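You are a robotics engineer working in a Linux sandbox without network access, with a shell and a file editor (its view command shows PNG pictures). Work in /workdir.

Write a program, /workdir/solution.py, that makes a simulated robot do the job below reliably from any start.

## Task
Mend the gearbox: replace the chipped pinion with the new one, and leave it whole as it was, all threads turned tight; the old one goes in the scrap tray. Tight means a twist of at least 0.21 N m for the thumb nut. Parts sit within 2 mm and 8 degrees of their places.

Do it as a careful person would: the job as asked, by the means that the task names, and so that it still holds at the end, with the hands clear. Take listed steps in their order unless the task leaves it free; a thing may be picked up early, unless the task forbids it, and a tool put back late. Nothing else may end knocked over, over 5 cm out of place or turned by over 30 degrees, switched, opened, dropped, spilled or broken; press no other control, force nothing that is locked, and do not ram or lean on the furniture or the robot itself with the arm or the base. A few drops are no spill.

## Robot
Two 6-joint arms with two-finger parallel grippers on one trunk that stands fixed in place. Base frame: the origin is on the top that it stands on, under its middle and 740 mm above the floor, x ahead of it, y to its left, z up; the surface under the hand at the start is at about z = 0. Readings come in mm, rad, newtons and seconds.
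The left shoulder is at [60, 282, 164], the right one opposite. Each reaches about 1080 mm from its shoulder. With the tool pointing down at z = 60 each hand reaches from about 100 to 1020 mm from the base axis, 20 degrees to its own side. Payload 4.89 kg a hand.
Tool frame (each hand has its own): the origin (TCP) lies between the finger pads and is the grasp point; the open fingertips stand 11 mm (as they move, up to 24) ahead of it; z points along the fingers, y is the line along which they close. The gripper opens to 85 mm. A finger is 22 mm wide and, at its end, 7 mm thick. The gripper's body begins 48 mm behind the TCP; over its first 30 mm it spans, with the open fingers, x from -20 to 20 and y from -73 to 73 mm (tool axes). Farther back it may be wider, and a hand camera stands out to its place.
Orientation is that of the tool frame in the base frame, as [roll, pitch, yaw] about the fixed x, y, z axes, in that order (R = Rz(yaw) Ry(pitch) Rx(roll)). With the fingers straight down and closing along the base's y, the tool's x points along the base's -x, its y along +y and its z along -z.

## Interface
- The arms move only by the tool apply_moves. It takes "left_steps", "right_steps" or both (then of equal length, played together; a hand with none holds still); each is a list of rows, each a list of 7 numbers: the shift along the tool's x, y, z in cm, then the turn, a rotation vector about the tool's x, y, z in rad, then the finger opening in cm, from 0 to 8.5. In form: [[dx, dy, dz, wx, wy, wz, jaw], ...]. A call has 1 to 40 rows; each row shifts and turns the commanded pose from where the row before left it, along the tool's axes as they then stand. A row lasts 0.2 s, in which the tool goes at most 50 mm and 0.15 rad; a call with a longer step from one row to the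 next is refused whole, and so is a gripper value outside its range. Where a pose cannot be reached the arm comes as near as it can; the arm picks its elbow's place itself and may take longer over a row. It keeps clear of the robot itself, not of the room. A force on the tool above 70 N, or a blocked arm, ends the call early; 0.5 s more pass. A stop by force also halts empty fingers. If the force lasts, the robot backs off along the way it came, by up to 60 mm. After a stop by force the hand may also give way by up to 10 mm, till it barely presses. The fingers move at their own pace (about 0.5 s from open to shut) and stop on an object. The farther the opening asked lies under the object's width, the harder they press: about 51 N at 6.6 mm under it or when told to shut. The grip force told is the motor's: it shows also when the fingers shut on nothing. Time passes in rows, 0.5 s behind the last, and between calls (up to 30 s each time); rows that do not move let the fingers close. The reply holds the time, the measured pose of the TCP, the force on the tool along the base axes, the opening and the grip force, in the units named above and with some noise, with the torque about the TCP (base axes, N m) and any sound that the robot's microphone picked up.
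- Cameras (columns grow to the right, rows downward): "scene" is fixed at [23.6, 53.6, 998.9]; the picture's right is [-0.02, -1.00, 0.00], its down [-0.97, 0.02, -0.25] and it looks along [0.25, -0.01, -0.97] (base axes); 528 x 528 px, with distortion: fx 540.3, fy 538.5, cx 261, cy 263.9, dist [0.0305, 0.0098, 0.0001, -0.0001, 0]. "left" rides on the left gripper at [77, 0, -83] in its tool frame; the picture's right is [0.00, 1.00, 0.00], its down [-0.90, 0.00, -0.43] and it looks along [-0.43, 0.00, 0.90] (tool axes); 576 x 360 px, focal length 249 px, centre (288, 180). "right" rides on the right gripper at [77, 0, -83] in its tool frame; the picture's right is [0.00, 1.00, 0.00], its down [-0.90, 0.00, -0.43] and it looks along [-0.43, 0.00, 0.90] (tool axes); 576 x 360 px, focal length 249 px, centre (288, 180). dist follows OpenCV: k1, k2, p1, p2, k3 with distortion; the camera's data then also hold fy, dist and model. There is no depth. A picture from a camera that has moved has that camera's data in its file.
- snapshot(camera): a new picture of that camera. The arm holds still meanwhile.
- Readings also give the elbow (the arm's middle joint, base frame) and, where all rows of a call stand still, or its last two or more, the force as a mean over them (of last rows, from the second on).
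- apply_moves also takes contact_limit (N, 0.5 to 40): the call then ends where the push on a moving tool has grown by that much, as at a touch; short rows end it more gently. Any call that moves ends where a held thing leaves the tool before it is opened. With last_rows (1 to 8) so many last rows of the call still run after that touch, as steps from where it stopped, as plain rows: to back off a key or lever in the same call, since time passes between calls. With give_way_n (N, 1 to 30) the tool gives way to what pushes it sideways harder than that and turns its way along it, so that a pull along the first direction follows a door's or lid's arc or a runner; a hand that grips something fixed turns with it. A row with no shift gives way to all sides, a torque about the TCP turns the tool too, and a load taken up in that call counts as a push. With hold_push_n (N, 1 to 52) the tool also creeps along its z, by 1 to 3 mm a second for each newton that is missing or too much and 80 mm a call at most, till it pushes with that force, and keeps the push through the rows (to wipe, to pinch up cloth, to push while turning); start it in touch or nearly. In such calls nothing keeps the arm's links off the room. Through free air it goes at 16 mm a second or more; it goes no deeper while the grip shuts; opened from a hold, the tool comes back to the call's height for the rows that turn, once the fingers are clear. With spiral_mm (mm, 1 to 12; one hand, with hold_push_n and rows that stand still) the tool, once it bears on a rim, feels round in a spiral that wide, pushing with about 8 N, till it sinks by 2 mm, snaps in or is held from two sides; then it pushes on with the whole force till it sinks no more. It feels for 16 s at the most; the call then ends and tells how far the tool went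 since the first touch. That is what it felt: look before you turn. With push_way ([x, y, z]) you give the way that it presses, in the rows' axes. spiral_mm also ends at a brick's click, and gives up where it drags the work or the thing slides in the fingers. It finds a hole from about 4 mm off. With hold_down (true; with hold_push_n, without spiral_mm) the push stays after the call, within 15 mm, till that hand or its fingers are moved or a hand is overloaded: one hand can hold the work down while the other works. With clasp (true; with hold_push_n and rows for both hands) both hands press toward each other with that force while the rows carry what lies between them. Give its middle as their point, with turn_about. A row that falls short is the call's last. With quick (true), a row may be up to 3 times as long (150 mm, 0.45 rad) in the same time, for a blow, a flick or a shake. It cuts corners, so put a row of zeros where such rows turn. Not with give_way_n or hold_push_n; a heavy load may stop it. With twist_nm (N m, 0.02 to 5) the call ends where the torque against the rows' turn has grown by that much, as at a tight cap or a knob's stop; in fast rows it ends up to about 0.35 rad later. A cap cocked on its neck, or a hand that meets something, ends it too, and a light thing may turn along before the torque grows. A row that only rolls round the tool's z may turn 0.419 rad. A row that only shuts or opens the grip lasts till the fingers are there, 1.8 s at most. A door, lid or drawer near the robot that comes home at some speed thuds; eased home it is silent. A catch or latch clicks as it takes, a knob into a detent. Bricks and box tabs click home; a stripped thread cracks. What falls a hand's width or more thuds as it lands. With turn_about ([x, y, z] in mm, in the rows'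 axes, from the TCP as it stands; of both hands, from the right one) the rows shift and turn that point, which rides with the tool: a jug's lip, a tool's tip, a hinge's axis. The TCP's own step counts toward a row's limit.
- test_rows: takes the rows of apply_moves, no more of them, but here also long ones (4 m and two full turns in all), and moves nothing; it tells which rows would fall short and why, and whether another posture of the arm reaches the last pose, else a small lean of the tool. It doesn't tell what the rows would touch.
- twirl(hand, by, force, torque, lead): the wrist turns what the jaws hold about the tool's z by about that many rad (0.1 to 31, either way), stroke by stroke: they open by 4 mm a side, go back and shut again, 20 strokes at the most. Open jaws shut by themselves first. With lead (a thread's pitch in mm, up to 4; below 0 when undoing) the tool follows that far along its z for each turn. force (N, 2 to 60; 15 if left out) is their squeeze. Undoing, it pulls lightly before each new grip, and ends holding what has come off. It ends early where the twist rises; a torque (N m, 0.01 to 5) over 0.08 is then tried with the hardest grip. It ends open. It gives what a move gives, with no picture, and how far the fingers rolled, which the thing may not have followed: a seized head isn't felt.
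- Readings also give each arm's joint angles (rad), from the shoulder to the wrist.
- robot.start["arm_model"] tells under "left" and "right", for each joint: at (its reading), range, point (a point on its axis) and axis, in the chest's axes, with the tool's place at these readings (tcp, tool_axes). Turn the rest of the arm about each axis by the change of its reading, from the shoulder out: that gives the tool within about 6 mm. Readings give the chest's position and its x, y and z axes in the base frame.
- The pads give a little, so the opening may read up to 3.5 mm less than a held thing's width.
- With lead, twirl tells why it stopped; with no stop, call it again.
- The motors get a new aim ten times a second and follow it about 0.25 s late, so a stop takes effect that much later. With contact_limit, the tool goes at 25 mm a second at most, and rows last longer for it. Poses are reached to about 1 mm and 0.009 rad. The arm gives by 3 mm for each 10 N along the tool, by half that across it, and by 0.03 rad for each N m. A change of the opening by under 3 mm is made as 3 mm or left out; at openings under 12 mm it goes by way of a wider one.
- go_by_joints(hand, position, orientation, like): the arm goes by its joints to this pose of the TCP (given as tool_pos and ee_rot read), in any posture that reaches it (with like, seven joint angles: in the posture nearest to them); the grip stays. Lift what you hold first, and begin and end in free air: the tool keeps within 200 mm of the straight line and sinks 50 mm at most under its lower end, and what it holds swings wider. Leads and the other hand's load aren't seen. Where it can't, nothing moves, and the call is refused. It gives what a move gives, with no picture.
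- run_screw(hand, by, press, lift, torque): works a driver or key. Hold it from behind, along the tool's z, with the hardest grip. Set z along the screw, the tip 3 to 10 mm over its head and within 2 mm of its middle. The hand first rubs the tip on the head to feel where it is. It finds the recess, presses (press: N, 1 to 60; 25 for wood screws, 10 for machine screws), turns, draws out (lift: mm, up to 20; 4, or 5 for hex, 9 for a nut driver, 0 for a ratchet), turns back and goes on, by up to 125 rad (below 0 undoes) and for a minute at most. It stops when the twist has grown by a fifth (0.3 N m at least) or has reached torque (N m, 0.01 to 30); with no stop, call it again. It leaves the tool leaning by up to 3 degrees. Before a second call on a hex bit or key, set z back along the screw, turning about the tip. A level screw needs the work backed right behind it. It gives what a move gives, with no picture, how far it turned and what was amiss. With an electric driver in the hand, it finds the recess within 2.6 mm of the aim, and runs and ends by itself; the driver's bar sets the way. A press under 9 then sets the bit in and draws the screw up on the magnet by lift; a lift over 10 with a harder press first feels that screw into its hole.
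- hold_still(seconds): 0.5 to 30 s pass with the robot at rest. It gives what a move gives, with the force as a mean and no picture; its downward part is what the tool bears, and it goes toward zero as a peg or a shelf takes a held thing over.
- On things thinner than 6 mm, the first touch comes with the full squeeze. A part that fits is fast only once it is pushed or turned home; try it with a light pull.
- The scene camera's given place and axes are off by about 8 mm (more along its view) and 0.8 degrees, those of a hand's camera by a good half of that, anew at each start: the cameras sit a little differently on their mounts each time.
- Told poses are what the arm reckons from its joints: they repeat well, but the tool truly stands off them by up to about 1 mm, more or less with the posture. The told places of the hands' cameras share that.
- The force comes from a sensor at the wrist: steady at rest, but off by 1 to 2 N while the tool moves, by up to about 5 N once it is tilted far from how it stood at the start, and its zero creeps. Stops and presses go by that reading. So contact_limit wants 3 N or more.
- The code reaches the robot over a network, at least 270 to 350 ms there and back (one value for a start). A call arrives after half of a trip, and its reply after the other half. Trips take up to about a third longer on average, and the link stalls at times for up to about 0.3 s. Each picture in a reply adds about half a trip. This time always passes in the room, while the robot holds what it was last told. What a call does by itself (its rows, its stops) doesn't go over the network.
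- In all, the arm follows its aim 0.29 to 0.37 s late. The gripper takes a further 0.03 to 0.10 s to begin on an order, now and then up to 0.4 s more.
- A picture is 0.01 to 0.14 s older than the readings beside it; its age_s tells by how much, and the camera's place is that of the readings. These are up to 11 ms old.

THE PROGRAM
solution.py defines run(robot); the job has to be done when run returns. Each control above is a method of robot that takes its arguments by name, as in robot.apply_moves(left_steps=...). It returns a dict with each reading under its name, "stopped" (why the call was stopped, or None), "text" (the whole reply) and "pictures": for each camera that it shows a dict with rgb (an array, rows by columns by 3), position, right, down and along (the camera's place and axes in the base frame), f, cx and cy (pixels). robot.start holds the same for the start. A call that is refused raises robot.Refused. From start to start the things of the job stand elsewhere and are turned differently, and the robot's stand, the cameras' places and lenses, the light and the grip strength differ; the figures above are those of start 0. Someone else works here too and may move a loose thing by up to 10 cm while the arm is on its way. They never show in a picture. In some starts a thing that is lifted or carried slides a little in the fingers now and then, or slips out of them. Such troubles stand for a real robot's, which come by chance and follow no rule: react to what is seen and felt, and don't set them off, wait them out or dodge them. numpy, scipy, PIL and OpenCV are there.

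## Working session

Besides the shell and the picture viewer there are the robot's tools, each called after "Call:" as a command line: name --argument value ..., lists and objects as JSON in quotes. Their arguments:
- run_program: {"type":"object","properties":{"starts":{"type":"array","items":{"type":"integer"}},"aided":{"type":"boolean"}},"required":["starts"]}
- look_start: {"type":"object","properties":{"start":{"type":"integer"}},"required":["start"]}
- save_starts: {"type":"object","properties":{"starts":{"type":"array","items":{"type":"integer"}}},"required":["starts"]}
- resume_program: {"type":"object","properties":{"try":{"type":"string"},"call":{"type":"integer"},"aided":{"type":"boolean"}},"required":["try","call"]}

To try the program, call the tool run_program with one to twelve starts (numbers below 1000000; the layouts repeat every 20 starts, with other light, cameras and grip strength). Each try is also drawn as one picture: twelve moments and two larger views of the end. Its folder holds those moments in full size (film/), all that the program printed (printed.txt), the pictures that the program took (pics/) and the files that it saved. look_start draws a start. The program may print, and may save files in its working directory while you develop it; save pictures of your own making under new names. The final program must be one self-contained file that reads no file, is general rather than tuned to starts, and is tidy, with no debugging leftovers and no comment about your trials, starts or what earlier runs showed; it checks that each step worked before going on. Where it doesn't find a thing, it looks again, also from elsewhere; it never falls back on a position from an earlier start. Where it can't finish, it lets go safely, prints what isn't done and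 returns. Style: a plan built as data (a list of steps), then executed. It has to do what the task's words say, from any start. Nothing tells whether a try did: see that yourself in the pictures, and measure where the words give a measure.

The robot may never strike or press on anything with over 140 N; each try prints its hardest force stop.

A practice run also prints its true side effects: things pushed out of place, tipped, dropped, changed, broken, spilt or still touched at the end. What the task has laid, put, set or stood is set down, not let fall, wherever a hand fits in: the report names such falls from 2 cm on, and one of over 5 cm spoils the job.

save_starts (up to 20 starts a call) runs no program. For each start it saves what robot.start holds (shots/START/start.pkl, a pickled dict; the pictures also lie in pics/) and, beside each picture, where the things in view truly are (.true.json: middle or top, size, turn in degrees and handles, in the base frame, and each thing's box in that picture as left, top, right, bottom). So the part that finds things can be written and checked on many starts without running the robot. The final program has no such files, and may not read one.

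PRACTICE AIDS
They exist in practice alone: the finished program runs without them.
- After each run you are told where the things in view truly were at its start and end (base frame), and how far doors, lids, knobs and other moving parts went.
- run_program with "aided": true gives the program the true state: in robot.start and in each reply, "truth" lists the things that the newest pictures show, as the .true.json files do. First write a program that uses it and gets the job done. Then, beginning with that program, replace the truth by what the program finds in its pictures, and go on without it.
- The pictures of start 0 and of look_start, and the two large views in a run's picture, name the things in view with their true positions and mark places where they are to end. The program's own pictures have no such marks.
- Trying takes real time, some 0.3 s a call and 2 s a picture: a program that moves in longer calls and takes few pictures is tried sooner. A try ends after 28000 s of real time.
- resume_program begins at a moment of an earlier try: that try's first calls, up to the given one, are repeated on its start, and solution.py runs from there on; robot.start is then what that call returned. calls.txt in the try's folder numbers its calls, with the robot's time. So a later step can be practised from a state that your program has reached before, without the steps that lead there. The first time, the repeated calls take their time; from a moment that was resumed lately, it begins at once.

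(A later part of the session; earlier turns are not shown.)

View /tmp/m1.png

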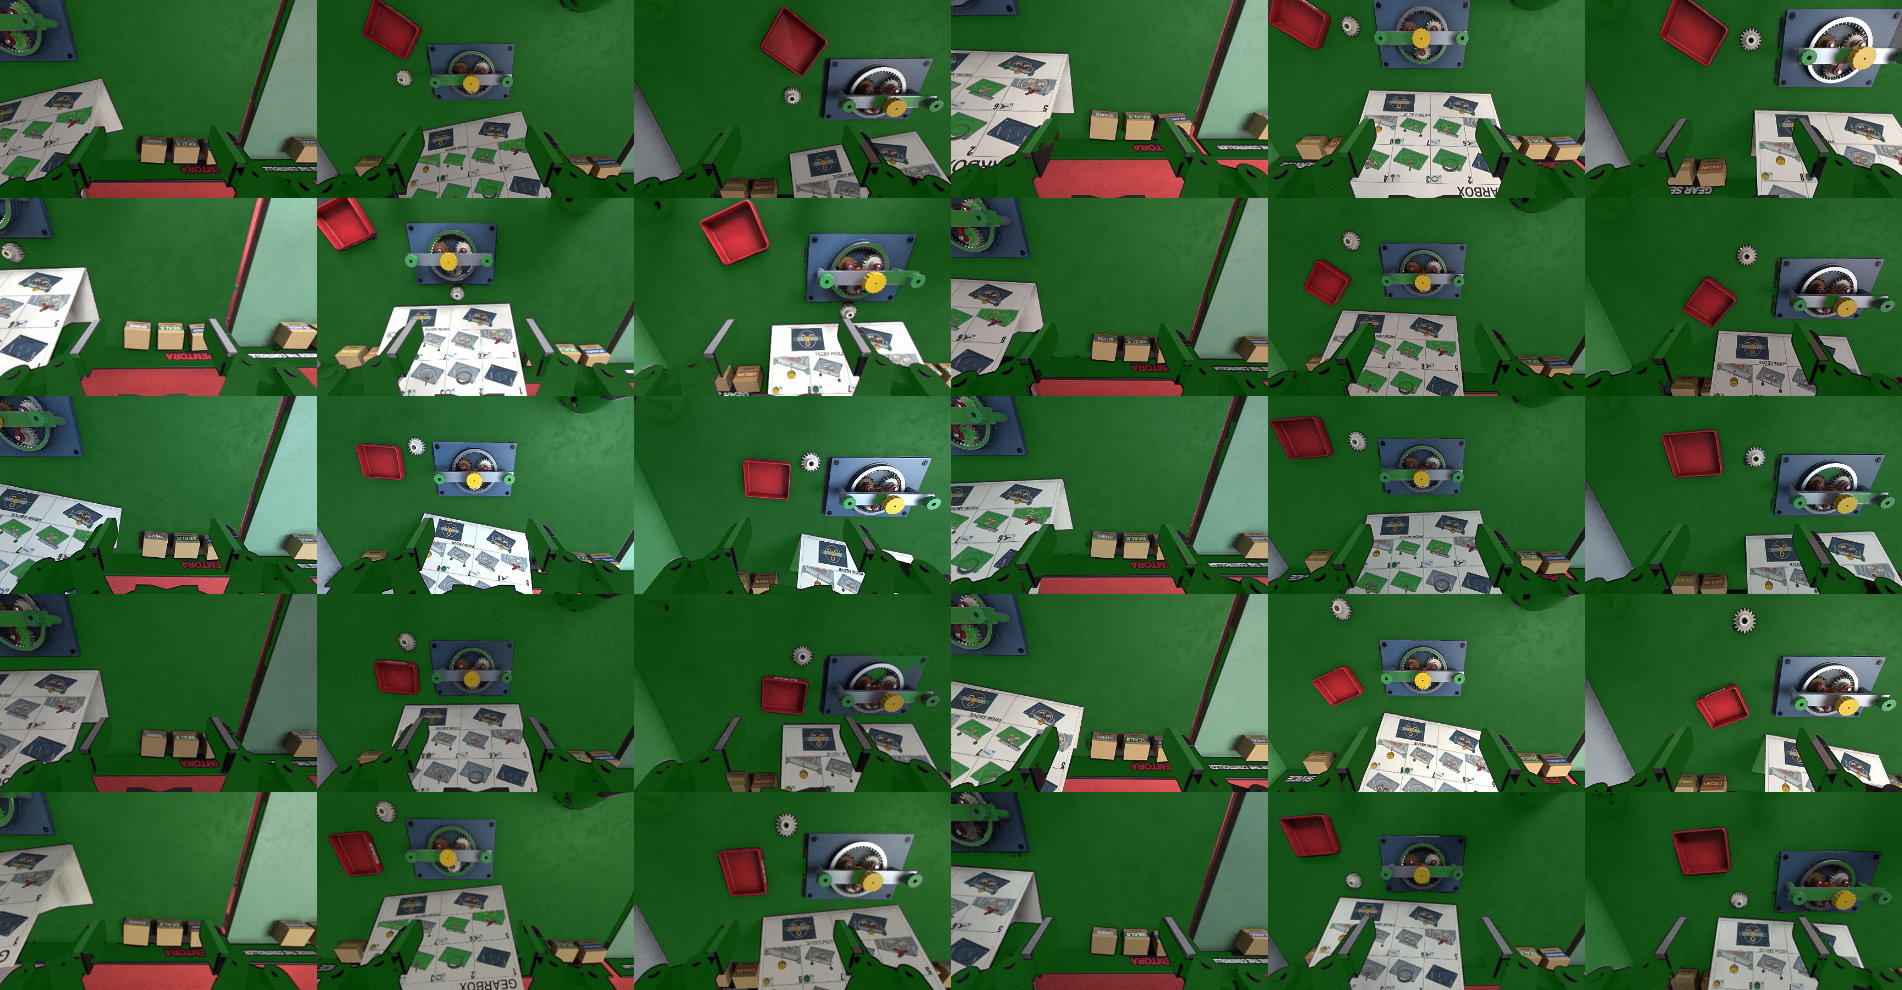

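```bash
cd /workdir/dev; cat build.sh; cat src/10_geometry.py src/20_shapes.py src/30_vision.py
```

```text
#!/bin/bash
cd /workdir/dev; cat src/*.py > main.py; cat main.py "$@" > ../solution.py; python3 -c "exec(open('/workdir/solution.py').read())"; rm -f log.txt; wc -l main.py
import itertools
from dataclasses import dataclass, field

import cv2
import numpy as np
from scipy.spatial.transform import Rotation


# ---------------------------------------------------------------------------------------------------------------------
# Geometry. Poses are 4 x 4 matrices; lengths are in mm and angles in degrees unless a name says otherwise.

DOWN = np.diag([-1.0, 1.0, -1.0, 1.0])


def pose(x=0.0, y=0.0, z=0.0, about_x=0.0, about_y=0.0, yaw=0.0):
    matrix = np.eye(4)
    matrix[:3, :3] = cv2.Rodrigues(np.radians([about_x, about_y, yaw]))[0]
    matrix[:3, 3] = x, y, z
    return matrix


def inverse(matrix):
    return np.linalg.inv(matrix)


def apply(matrix, points):
    return np.asarray(points, float) @ matrix[:3, :3].T + matrix[:3, 3]


def yaw_of(matrix):
    return np.degrees(np.arctan2(matrix[1, 0] - matrix[0, 1], matrix[0, 0] + matrix[1, 1]))


def tilt_of(matrix):
    return np.degrees(np.arccos(np.clip(matrix[2, 2], -1, 1)))


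def wrap(angle, period=360.0):
    return (angle + period / 2) % period - period / 2


def heading(angle):
    return np.stack([np.cos(np.radians(angle)), np.sin(np.radians(angle))], -1)


def unit(vectors):
    return vectors / (np.linalg.norm(vectors, axis=-1, keepdims=True) + 1e-9)


def at_height(outline, z):
    return np.c_[outline, np.full(len(outline), float(z))]


def circle(radius, centre=(0, 0), corners=32):
    return heading(np.arange(corners) * 360 / corners) * radius + centre


def rectangle(half_x, half_y, centre=(0, 0)):
    return np.array([[1, -1], [1, 1], [-1, 1], [-1, -1]]) * [half_x, half_y] + np.asarray(centre, float)


def prism(outline, bottom, top):
    return np.vstack([at_height(outline, bottom), at_height(outline, top)])


def repeated(solid, count):
    return [apply(pose(yaw=360 * k / count), solid) for k in range(count)]


def fluted(crest, valley, flutes, bottom, top):
    half = 180 / flutes
    wedge = np.array([[0, 0], heading(-half) * valley, [crest, 0], heading(half) * valley])
    return repeated(prism(wedge, bottom, top), flutes)


def along_outline(corners, lengths, spacing):
    """Evenly spread points on a closed outline, and for each the number of its side."""
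    counts = np.maximum(1, np.round(lengths / spacing)).astype(int)
    side = np.repeat(np.arange(len(corners)), counts)
    share = (np.arange(len(side)) - (np.cumsum(counts) - counts)[side] + 0.5) / counts[side]
    return corners[side] + share[:, None] * (np.roll(corners, -1, 0) - corners)[side], side


def fingertip(opening):
    """How far the fingertips stand ahead of the TCP."""
    return np.sqrt(57 ** 2 - (opening / 2 - 6.3) ** 2) - 33


def hand_boxes(opening):
    """The fingers, their links, the body and the camera as (low corner, high corner) in the tool frame."""
    tip, inner = fingertip(opening), opening / 2
    finger = [((-11.5, inner, tip - 38), (11.5, inner + 8, tip)),
              ((-8, inner, tip - 38), (8, inner + 13, tip - 12)),
              ((-14, inner + 2, tip - 55), (14, inner + 24, tip - 36)),
              ((-20, inner + 4, -80), (20, inner + 32, tip - 50))]
    mirrored = [((lo[0], -hi[1], lo[2]), (hi[0], -lo[1], hi[2])) for lo, hi in finger]
    body = [((-20, -64, -80), (20, 64, -48)), ((-45, -64, -260), (45, 64, -80)), ((20, -25, -125), (102, 25, -70))]
    return np.array(finger + mirrored + body, float)


# ---------------------------------------------------------------------------------------------------------------------
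# The things of the job, each in its own frame: the origin in the middle of its foot, z up.

@dataclass
class Rim:
    """An edge on a face that looks up, inside which a colour channel reads higher than outside."""
    outline: np.ndarray
    z: float
    channel: str


@dataclass
class Grip:
    """The width between the pads, the TCP's height over the foot, and the hand's yaws that suit."""
    width: float
    height: float
    yaws: range = range(0, 360, 15)

    @property
    def opening(self):
        return self.width + 13


@dataclass(eq=False)
class Shape:
    channel: str
    period: float
    solids: list
    rims: list = field(default_factory=list)
    grip: Grip = None
    outlined: bool = True

    def __post_init__(self):
        corners = np.vstack(self.solids)
        self.height, self.radius = corners[:, 2].max(), np.linalg.norm(corners[:, :2], axis=1).max()
        hull = cv2.convexHull(corners[:, :2].astype(np.float32))[:, 0]
        outline = along_outline(hull, np.linalg.norm(np.roll(hull, -1, 0) - hull, axis=1), 8.0)[0]
        self.cloud = prism(np.vstack([outline, outline / 2, [[0, 0]]]), 0, self.height)


def hole(radius, z, centre=(0, 0), channel='dark'):
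    return Rim(circle(radius, centre, 20), z, channel)


def pinion(channel, rims):
    flanks = [[19, -2.1], [22.3, -2], [24.8, -0.8], [24.8, 0.8], [22.3, 2], [19, 2.1]]
    tooth = np.vstack([prism(flanks, 2.5, 12.5), prism([[19, 0], [24.7, 0]], 0, 14)])
    return Shape(channel, 20, [prism(circle(19.3), 0, 14), prism(circle(11), 14, 28), *repeated(tooth, 18)], rims,
                 Grip(21.5, 39.5))


PIN_CIRCLE, POST_DISTANCE = 37.5, 95.0
POSTS = [(0, POST_DISTANCE), (0, -POST_DISTANCE)]
PINION_SEAT, SPIDER_SEAT, BRIDGE_SEAT, NUT_SEAT, KNOB_SEAT = 16.0, 44.0, 66.0, 76.0, 80.0
PIN_TOP, STUD_TOP, SHAFT_TOP, TRAY_FLOOR = 56.0, 90.0, 92.0, 4.0
THREAD_PITCH = 1.25

PLATE = Shape('blue', 180, [prism(rectangle(88.2, 125.2), 0, 16)], [Rim(rectangle(88.2, 125.2), 16, 'blue')], outlined=False)
HOUSING = [*PLATE.solids, prism(circle(75), 0, 34), prism(circle(6), 0, SHAFT_TOP),
           *(prism(circle(11, post), 0, BRIDGE_SEAT) for post in POSTS), *(prism(circle(4, post), 0, STUD_TOP) for post in POSTS)]
PIN = [prism(circle(11), 0, SPIDER_SEAT - PINION_SEAT), prism(circle(4.5), 0, PIN_TOP - PINION_SEAT)]
KNOB = Shape('yellow', 22.5, [prism(circle(11), 0, 12.5), *fluted(20.9, 19.5, 16, 12.5, 28)], [hole(2, 28)], Grip(41.5, 26))
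NUT = Shape('green', 30, [prism(circle(8), 0, 7.4), *fluted(14.9, 14, 12, 7.4, 21)], [hole(4.4, 21)], Grip(29.5, 26))
BRIDGE = Shape('light', 180, [prism(rectangle(15, 110), 0, 10)],
               [Rim(rectangle(15.1, 110.1), 10, 'light'), hole(7.5, 10), *(hole(5.5, 10, post) for post in POSTS)],
               Grip(30, 24.5, range(90, 360, 180)), outlined=False)
SPIDER = Shape('red', 120, [prism(circle(13.9), 0, 20), *repeated(prism(circle(9.1, (PIN_CIRCLE, 0), 20), 0, 6.5), 3),
                            *repeated(prism(rectangle(12, 4.75, (20, 0)), 0.5, 6), 3)],
               [hole(6.6, 20)], Grip(28, 31, range(0, 360, 60)))
PINION = pinion('cream', [hole(6.5, 28, channel='yellow'), hole(5, 28, channel='blue')])
CHIPPED = pinion('brown', [hole(5, 28)])
TRAY = Shape('red', 180, [prism(rectangle(58.5, 49), 0, 30)])


# ---------------------------------------------------------------------------------------------------------------------
# Vision: shapes are fitted to the edges in the hand camera's pictures.

CHANNELS = {'yellow': (0.3, 0.7, -1.0), 'green': (-0.8, 1.0, -0.2), 'red': (1.0, -1.5, 0.5), 'blue': (-1.0, 0.0, 1.0),
            'brown': (1.0, 0.0, -1.0), 'cream': (1.0, 0.5, -0.8), 'light': (0.3, 0.4, 0.3), 'dark': (-0.3, -0.4, -0.3)}
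ON_BENCH = (30, 30, 0, 0, 0, 30)
LEVEL = (30, 30, 10, 0, 0, 30)
ANY_WAY = (10, 10, 10, 15, 15, 30)
ON_AXIS = (0.15, 0.15, 10, 0, 0, 10)
IN_HAND = (0.1, 0.1, 8, 0, 3, 0.3)


@dataclass
class Lens:
    """What is learnt about the hand camera: its error on the mount and its colour cast."""
    mount: np.ndarray = field(default_factory=lambda: np.eye(4))
    balance: np.ndarray = field(default_factory=lambda: np.ones(3))


class View:
    def __init__(self, picture, tool, opening, lens):
        self.tool, self.opening, self.lens = tool, opening, lens
        self.told = pose(*picture['position'])
        axes = np.transpose([picture['right'], picture['down'], picture['along']])
        self.told[:3, :3] = Rotation.from_matrix(axes).as_matrix()
        self.focal = np.array([picture['f'], picture.get('fy', picture['f'])])
        self.centre = np.array([picture['cx'], picture['cy']]) - 0.5
        rgb = np.asarray(picture['rgb'], np.float32)
        if picture.get('dist') is not None:
            matrix = np.vstack([np.c_[np.diag(self.focal), self.centre], [0, 0, 1]])
            rgb = cv2.undistort(rgb, matrix, np.array(picture['dist'], float))
        self.rgb = cv2.GaussianBlur(rgb, (0, 0), 0.7)
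        self.channels = {}

    @property
    def camera(self):
        return self.told @ self.lens.mount

    def channel(self, name):
        if name not in self.channels:
            self.channels[name] = self.rgb @ (self.lens.balance * CHANNELS[name]).astype(np.float32)
        return self.channels[name]

    def pixels(self, points, camera=None):
        local = apply(inverse(self.camera if camera is None else camera), points)
        return local[..., :2] / np.maximum(local[..., 2:], 1) * self.focal + self.centre

    def sees(self, points):
        """Which points lie in the picture and not behind the fingers."""
        uv = self.pixels(points)
        seen = ((uv > 3) & (uv < np.array(self.rgb.shape[1::-1]) - 4)).all(-1)
        eye = apply(inverse(self.tool), self.camera[:3, 3])
        rays = apply(inverse(self.tool), points) - eye + 1e-9
        for low, high in hand_boxes(self.opening)[:-1]:
            first, second = (low - 0.7 - eye) / rays, (high + 0.7 - eye) / rays
            enter, leave = np.minimum(first, second).max(-1), np.maximum(first, second).min(-1)
            seen &= (enter > leave) | (enter > 1.03) | (leave < 0)
        return seen


def sample(image, uv):
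    uv = uv.astype(np.float32)
    return cv2.remap(image, uv[..., 0], uv[..., 1], cv2.INTER_LINEAR, borderMode=cv2.BORDER_REPLICATE)


def edge_points(corners, uv):
    """Points on a convex outline that the picture shows at uv, with its outward normals there."""
    sides = np.roll(uv, -1, 0) - uv
    normals = unit(sides[:, ::-1] * [1, -1])
    normals *= np.sign(((uv - uv.mean(0)) * normals).sum())
    points, side = along_outline(corners, np.linalg.norm(sides, axis=1), 3.0)
    return points, normals[side], (normals, (uv * normals).sum(1))


def expected_edges(shape, placed, view):
    """The shape's edges that this view should show: (points in the shape's frame, normals in the picture, channel)."""
    edges, hulls = [], []
    if shape.outlined:
        for solid in shape.solids:
            uv = view.pixels(apply(placed, solid))
            order = cv2.convexHull(uv.astype(np.float32), returnPoints=False).ravel()
            hulls.append(edge_points(solid[order], uv[order]))
        points, normals = (np.vstack([hull[k] for hull in hulls]) for k in (0, 1))
        uv, free = view.pixels(apply(placed, points)), np.ones(len(points), bool)
        for (_, _, (faces, offsets)), gap in itertools.product(hulls, (0.3, 2.0)):
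            free &= ((uv + gap * normals) @ faces.T > offsets).any(1)
        edges.append((points[free], normals[free], shape.channel))
    eye = apply(inverse(placed), view.camera[:3, 3])
    for rim in shape.rims:
        if unit(eye - [0, 0, rim.z])[2] > 0.3:
            corners = at_height(rim.outline, rim.z)
            edges.append((*edge_points(corners, view.pixels(apply(placed, corners)))[:2], rim.channel))
    shown = [view.sees(apply(placed, points)) for points, _, _ in edges]
    return [(points[seen], normals[seen], channel) for (points, normals, channel), seen in zip(edges, shown) if seen.any()]


def match_edges(shape, placed, view, reach):
    """For each expected edge point: the point, the normal, the nearest true edge in the picture, and whether it is one."""
    matches = [(np.zeros((0, 3)), np.zeros((0, 2)), np.zeros((0, 2)), np.zeros(0, bool))]
    steps = np.arange(-reach - 1, reach + 1.1, 0.5)
    for points, normals, channel in expected_edges(shape, placed, view):
        uv = view.pixels(apply(placed, points))
        profile = sample(view.channel(channel), uv[:, None] + steps[:, None] * normals[:, None])
        fall = profile[:, :-2] - profile[:, 2:]
        before, middle, after = fall[:, :-2], fall[:, 1:-1], fall[:, 2:]
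        peaks = np.where((middle >= before) & (middle >= after), np.maximum(middle, 0), 0)
        best = np.arange(len(uv)), np.argmax(np.sqrt(peaks) * np.exp(-0.5 * (steps[2:-2] / reach) ** 2), 1)
        bend = np.minimum(before[best] - 2 * middle[best] + after[best], -1e-6)
        shift = steps[2:-2][best[1]] + 0.25 * np.clip((before[best] - after[best]) / bend, -1, 1)
        sharp = peaks[best] > max(2.5, 0.2 * np.median(peaks[best]))
        matches.append((points, normals, uv + shift[:, None] * normals, sharp))
    return [np.concatenate(column) for column in zip(*matches)]


def solve(misses, values, spreads, scale):
    """Robust Gauss-Newton steps on the values that have a spread; the spread draws each toward zero."""
    values, spreads = np.array(values, float), np.array(spreads, float)
    free = np.flatnonzero(spreads)
    for _ in range(3):
        miss = misses(values)
        slopes = np.transpose([(misses(values + 0.01 * np.eye(len(values))[k]) - miss) / 0.01 for k in free])
        weighted = slopes.T / (1 + (miss / scale) ** 2)
        pull = 1 / spreads[free] ** 2
        values[free] -= np.linalg.solve(weighted @ slopes + np.diag(pull), weighted @ miss + pull * values[free])
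    return values


@dataclass
class Fit:
    placed: np.ndarray
    score: float


def agreement(shape, placed, views):
    """The share of the expected edge points that the pictures bear out."""
    hits = total = 0
    for view in views:
        points, _, found, sharp = match_edges(shape, placed, view, 2)
        hits += np.sum(sharp & (np.linalg.norm(view.pixels(apply(placed, points)) - found, axis=1) < 0.9))
        total += len(points)
    return hits / max(total, 25)


def fit(shape, guess, views, spreads=ON_BENCH, reaches=(8, 5, 3, 2, 2), pivot=None):
    """Shifts and turns the guess, in the pivot's frame and within the spreads, onto the edges in the pictures."""
    if pivot is None:
        pivot = pose(*apply(guess, [0, 0, shape.height / 2]))
    values, relative = np.zeros(6), inverse(pivot) @ guess

    def moved(change):
        return pivot @ pose(*change) @ relative

    def misses(change):
        placed = moved(change)
        return np.concatenate([((view.pixels(apply(placed, points[sharp])) - found[sharp]) * normals[sharp]).sum(1)
                               for view, (points, normals, found, sharp) in zip(views, matches)])

    for reach in reaches:
        matches = [match_edges(shape, moved(values), view, reach) for view in views]
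        values = solve(misses, values, spreads, scale=reach / 4)
    return Fit(moved(values), agreement(shape, moved(values), views))


def calibrate(views, frame, members):
    """Finds the camera's error on its mount and the gearbox's frame together, from views at several yaws."""
    lens, values = views[0].lens, np.zeros(9)

    def placed(change):
        return frame @ pose(change[6], change[7], yaw=change[8])

    def misses(change):
        mount, box = pose(*change[:6]), placed(change)
        return np.concatenate([((view.pixels(apply(box @ seat, points[sharp]), view.told @ mount) - found[sharp])
                                * normals[sharp]).sum(1) for view, seat, (points, normals, found, sharp) in matches])

    for reach in (20, 14, 9, 5, 3, 2, 2):
        matches = [(view, seat, match_edges(shape, placed(values) @ seat, view, reach))
                   for view in views for shape, seat in members]
        values = solve(misses, values, (6, 6, 9, 1, 1, 1, 20, 20, 10), scale=reach / 4)
        lens.mount = pose(*values[:6])
    return placed(values)


def best_fit(shape, guess, views, spreads=ON_BENCH):
    """As fit, for any turn of a toothed or fluted thing; of equal turns it gives the one nearest to the guess."""
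    shares = (0, 0.25, -0.25, 0.5) if shape.period <= 30 else (0,)
    best = max((fit(shape, guess @ pose(yaw=share * shape.period), views, spreads) for share in shares),
               key=lambda result: result.score)
    turned = yaw_of(inverse(guess) @ best.placed)
    return Fit(best.placed @ pose(yaw=wrap(turned, shape.period) - turned), best.score)


def draw_solids(canvas, solids, to_pixels, value):
    for solid in solids:
        hull = cv2.convexHull(np.round(np.clip(to_pixels(solid), -2000, 2000) * 8).astype(np.int32))
        cv2.fillConvexPoly(canvas, hull, value, shift=3)
    return canvas


def disc(radius):
    return cv2.getStructuringElement(cv2.MORPH_ELLIPSE, (2 * radius + 1, 2 * radius + 1))


def likely_places(shape, view, near, span, z=0.0, count=5):
    """Where within the span a patch of the shape's colour and outline stands out from what is round it, best first."""
    cell, half = 2.5, int(shape.radius / 2.5) + 7
    steps = np.arange(-span, span + 1, cell)
    grid = np.stack(np.broadcast_arrays(near[0] + steps, near[1] + steps[:, None], z + 0.6 * shape.height), -1)
    seen = view.sees(grid).astype(np.float32)
    colour = view.channel(shape.channel) / (view.channel('light') + 10)
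    if shape.channel in ('light', 'cream'):
        colour = np.log(np.maximum(view.channel(shape.channel), 0) + 10)
    image = sample(colour, view.pixels(grid)) * seen
    yaws = [0.0] if shape.period <= 30 else np.arange(0, min(shape.period, 180), min(10, 400 / shape.radius))
    best, best_yaw = np.zeros_like(image), np.zeros_like(image)
    for yaw in yaws:
        inside = draw_solids(np.zeros((2 * half + 1,) * 2, np.float32), shape.solids,
                             lambda solid: apply(pose(yaw=yaw), solid)[:, :2] / cell + half, 1.0)
        around = cv2.dilate(inside, disc(6)) - cv2.dilate(inside, disc(2))
        (inner, shown), (outer, beside) = ([cv2.filter2D(layer, -1, mask / mask.sum(), borderType=cv2.BORDER_CONSTANT)
                                            for layer in (image, seen)] for mask in (inside, around))
        contrast = (inner / (shown + 0.01) - outer / (beside + 0.01)) * np.sqrt(np.maximum(shown * beside, 0))
        best_yaw[contrast > best] = yaw
        best = np.maximum(best, contrast)
    peaks = np.argwhere((best == cv2.dilate(best, disc(8))) & (best > max(0.08, 0.25 * best.max())))
    peaks = sorted(map(tuple, peaks), key=lambda peak: -best[peak])[:count]
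    return [pose(*grid[peak][:2], z, yaw=best_yaw[peak]) for peak in peaks]


def bare_bench(view):
    """The pixels that show grey, smooth and not paper-bright."""
    light = view.channel('light')
    colour = np.max([np.abs(view.channel(name)) for name in ('red', 'green', 'blue')], 0)
    slope = cv2.morphologyEx(cv2.GaussianBlur(np.log(light + 15), (0, 0), 0.8), cv2.MORPH_GRADIENT, disc(1))
    smooth = ((colour < 0.15 * light + 4) & (slope < 0.14)).astype(np.uint8)
    count, labels, stats, _ = cv2.connectedComponentsWithStats(smooth, connectivity=4)
    large = [k for k in range(1, count) if stats[k, cv2.CC_STAT_AREA] > 4000]
    level = np.median(light[smooth > 0])
    bare = np.isin(labels, [k for k in large if np.median(light[labels == k]) < 1.7 * level])
    return cv2.morphologyEx(bare.astype(np.uint8), cv2.MORPH_CLOSE, disc(2))


def colour_balance(views):
    rgb = np.concatenate([view.rgb[:len(view.rgb) // 2:4, ::4].reshape(-1, 3) for view in views])
    cast = np.median(rgb / (rgb.mean(1, keepdims=True) + 1), 0)
    return cast.mean() / cast


def gearbox_in(view, near):
    """The gearbox's frame, roughly: where a knob stands midway between two nuts."""
    for knob in likely_places(KNOB, view, near, 400, z=KNOB_SEAT):
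        nuts = [nut[:2, 3] for nut in likely_places(NUT, view, knob[:2, 3], 130, z=NUT_SEAT)]
        for first, second in itertools.combinations(nuts, 2):
            (x, y), middle = first - second, (first + second) / 2
            if abs(np.hypot(x, y) - 2 * POST_DISTANCE) < 15 and np.linalg.norm(middle - knob[:2, 3]) < 15:
                return pose(*middle, yaw=wrap(np.degrees(np.arctan2(y, x)) - 90, 180))
    return None
```

```bash
cd /workdir/dev; cat src/40_arm.py src/50_bench.py; ls src; ls /workdir /workdir/runs
```

```text
# ---------------------------------------------------------------------------------------------------------------------
# Motion.

WRIST_RANGE = 166.0
GIVE = np.array([0.15, 0.15, 0.3])
STILL = None


class Trouble(Exception):
    """A step did not work out; it may be tried again."""


def hand_at(x, y, z, yaw=0.0):
    return pose(x, y, z, yaw=yaw) @ DOWN


def raised(tool, by):
    return pose(z=by) @ tool


class Arm:
    def __init__(self, robot, hand):
        self.robot, self.hand = robot, hand
        self.read(robot.start)
        self.jaw = min(self.opening, 85.0)
        model = robot.start['arm_model'][hand]
        self.base = np.array(model['point'][0][:2])
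        x, y = np.array(model['tcp'][:2]) - self.base
        self.offset = np.hypot(x, y) * np.sin(model['at'][0] * model['axis'][0][2] - np.arctan2(y, x))

    def read(self, reply):
        def reading(name):
            return reply[f'{self.hand}_{name}']
        self.tool = pose(*reading('tool_pos'))
        self.tool[:3, :3] = Rotation.from_euler('xyz', reading('ee_rot')).as_matrix()
        self.force = np.array(reply.get(f'{self.hand}_mean force', reading('force')), float)
        self.opening, self.squeeze = reading('gripper_width'), reading('finger_force')
        self.stopped, self.text = reply.get('stopped') or '', reply['text']
        self.aim = pose(*(-self.force * GIVE if np.linalg.norm(self.force) > 3 else np.zeros(3))) @ self.tool

    def swing(self, tool):
        """How far the whole arm is swung about its base with the tool there."""
        x, y = tool[:2, 3] - self.base
        return np.degrees(np.arctan2(y, x) + np.arcsin(np.clip(self.offset / np.hypot(x, y), -1, 1)))

    def wrist(self, tool):
        """The last joint's angle with the tool there."""
        return wrap(yaw_of(tool @ DOWN) - self.swing(tool))

    def with_wrist(self, position, angle):
        return hand_at(*position, angle + self.swing(pose(*position)))

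    def between(self, start, goal, step, turn=7.5):
        """Poses on the straight way to the goal; the wrist keeps within its range."""
        def numbers(tool):
            yaw = self.wrist(tool) + self.swing(tool)
            lean = Rotation.from_matrix((pose(yaw=-yaw) @ tool @ DOWN)[:3, :3]).as_rotvec(degrees=True)
            return np.array([*tool[:3, 3], *lean[:2], yaw])
        first, change = numbers(start), numbers(goal) - numbers(start)
        count = int(np.ceil(max(np.linalg.norm(change[:3]) / step, np.linalg.norm(change[3:]) / turn, 1e-3)))
        stops = [first + change * k / count for k in range(1, count + 1)]
        return [pose(x, y, z, yaw=yaw) @ pose(about_x=a, about_y=b) @ DOWN for x, y, z, a, b, yaw in stops]

    def row(self, shift=(0, 0, 0), turn=(0, 0, 0)):
        return [*(float(v) / 10 for v in shift), *(float(v) for v in np.radians(turn)), float(self.jaw) / 10]

    def rows(self, waypoints, step, turn=7.5):
        rows, here = [], self.aim
        for goal in waypoints:
            for there in [here] if goal is STILL else self.between(here, goal, step, turn):
                change = inverse(here) @ there
                rows.append(self.row(change[:3, 3], Rotation.from_matrix(change[:3, :3]).as_rotvec(degrees=True)))
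                here = there
        return rows

    def call(self, control, **arguments):
        self.read(getattr(self.robot, control)(**arguments))

    def play(self, rows, **options):
        """Runs the rows; True if they ran to their end."""
        for first in range(0, len(rows), 40):
            self.call('apply_moves', **{f'{self.hand}_steps': rows[first:first + 40]}, **options)
            if self.stopped or 'out of reach' in self.text:
                return False
        return True

    def move(self, waypoints, step=40.0, **options):
        return self.play(self.rows(waypoints, step), **options)

    def reaches(self, waypoints):
        rows = self.rows(waypoints, step=120.0, turn=45.0)
        return 'fall short' not in self.robot.test_rows(**{f'{self.hand}_steps': rows})['text']


# ---------------------------------------------------------------------------------------------------------------------
# A map of the bench: where it is bare, and how high things stand on it.

def hand_cloud(opening):
    """Points that fill the lower part of the hand, in the tool frame."""
    grids = []
    for low, high in hand_boxes(opening):
        axes = [np.linspace(a, b, int((b - a) / step) + 2) for a, b, step in zip(low, high, (10, 10, 40))]
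        grids.append(np.stack(np.meshgrid(*axes), -1).reshape(-1, 3))
    return np.vstack(grids)


class Bench:
    CELL, CORNER, SIZE = 2.5, np.array([-100.0, -600.0]), (560, 380)
    TALLEST, STEEPEST = 280.0, 2.0

    def __init__(self):
        self.bare = np.zeros(self.SIZE, bool)
        self.clutter = np.zeros(self.SIZE, np.float32)

    def cells(self, points):
        return (points[..., :2] - self.CORNER) / self.CELL

    def read(self, layer, points):
        column, row = np.moveaxis(np.round(self.cells(points)).astype(int), -1, 0)
        return layer[np.clip(row, 0, self.SIZE[0] - 1), np.clip(column, 0, self.SIZE[1] - 1)]

    def learn(self, views, known):
        """What is neither bare nor known counts as clutter that rises away from the robot, as the leaflet does."""
        rows, columns = np.indices(self.SIZE)
        ground = np.dstack([np.dstack([columns, rows]) * self.CELL + self.CORNER, np.zeros(self.SIZE)])
        bare, strange = np.zeros(self.SIZE, np.uint8), np.zeros(self.SIZE, np.uint8)
        for view in views:
            uv, seen = view.pixels(ground), view.sees(ground)
            explained = cv2.dilate(draw_solids(np.zeros(view.rgb.shape[:2], np.uint8), known, view.pixels, 1), disc(6))
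            plain = sample(bare_bench(view), uv) > 0
            bare |= seen & plain
            strange |= seen & ~plain & (sample(explained, uv) == 0)
        own = draw_solids(np.zeros(self.SIZE, np.uint8), known, self.cells, 1)
        self.bare = cv2.morphologyEx(bare | own, cv2.MORPH_CLOSE, disc(2)) > 0
        strange = cv2.morphologyEx(strange * ~self.bare, cv2.MORPH_OPEN, disc(3)) > 0
        depth = np.zeros(self.SIZE[0])
        for column in range(self.SIZE[1]):
            depth = (depth + self.CELL) * (strange[:, column] | (depth > 0) & ~self.bare[:, column])
            self.clutter[:, column] = np.minimum(self.STEEPEST * depth, self.TALLEST)

    def heights(self, solids, margin=0.0):
        layer = np.zeros(self.SIZE, np.float32)
        for solid in sorted(solids, key=lambda solid: solid[:, 2].max()):
            draw_solids(layer, [solid], self.cells, float(solid[:, 2].max()))
        return cv2.dilate(np.maximum(layer, self.clutter), disc(int(margin / self.CELL)))

    def overlap(self, heights, points):
        """How far the points would have to rise to be above everything."""
        return np.max(self.read(heights, points) - points[:, 2])

    def distances(self, taken):
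        return cv2.distanceTransform((~taken).astype(np.uint8), cv2.DIST_L2, 5) * self.CELL

10_geometry.py
20_shapes.py
30_vision.py
40_arm.py
50_bench.py
60_job.py
/workdir:
dev
pics
runs
shots
solution.py
start0

/workdir/runs:
002_start0
003_start0
004_start0
005_start0
006_start1
007_start1
007_start14
007_start17
008_start0
008_start3
008_start4
008_start6
009_start3
010_start3
011_start3
012_start3
013_start3
014_start0
014_start4
014_start7
015_start0
015_start1
015_start2
015_start3
015_start4
015_start5
015_start6
015_start7
015_start8
015_start9
```

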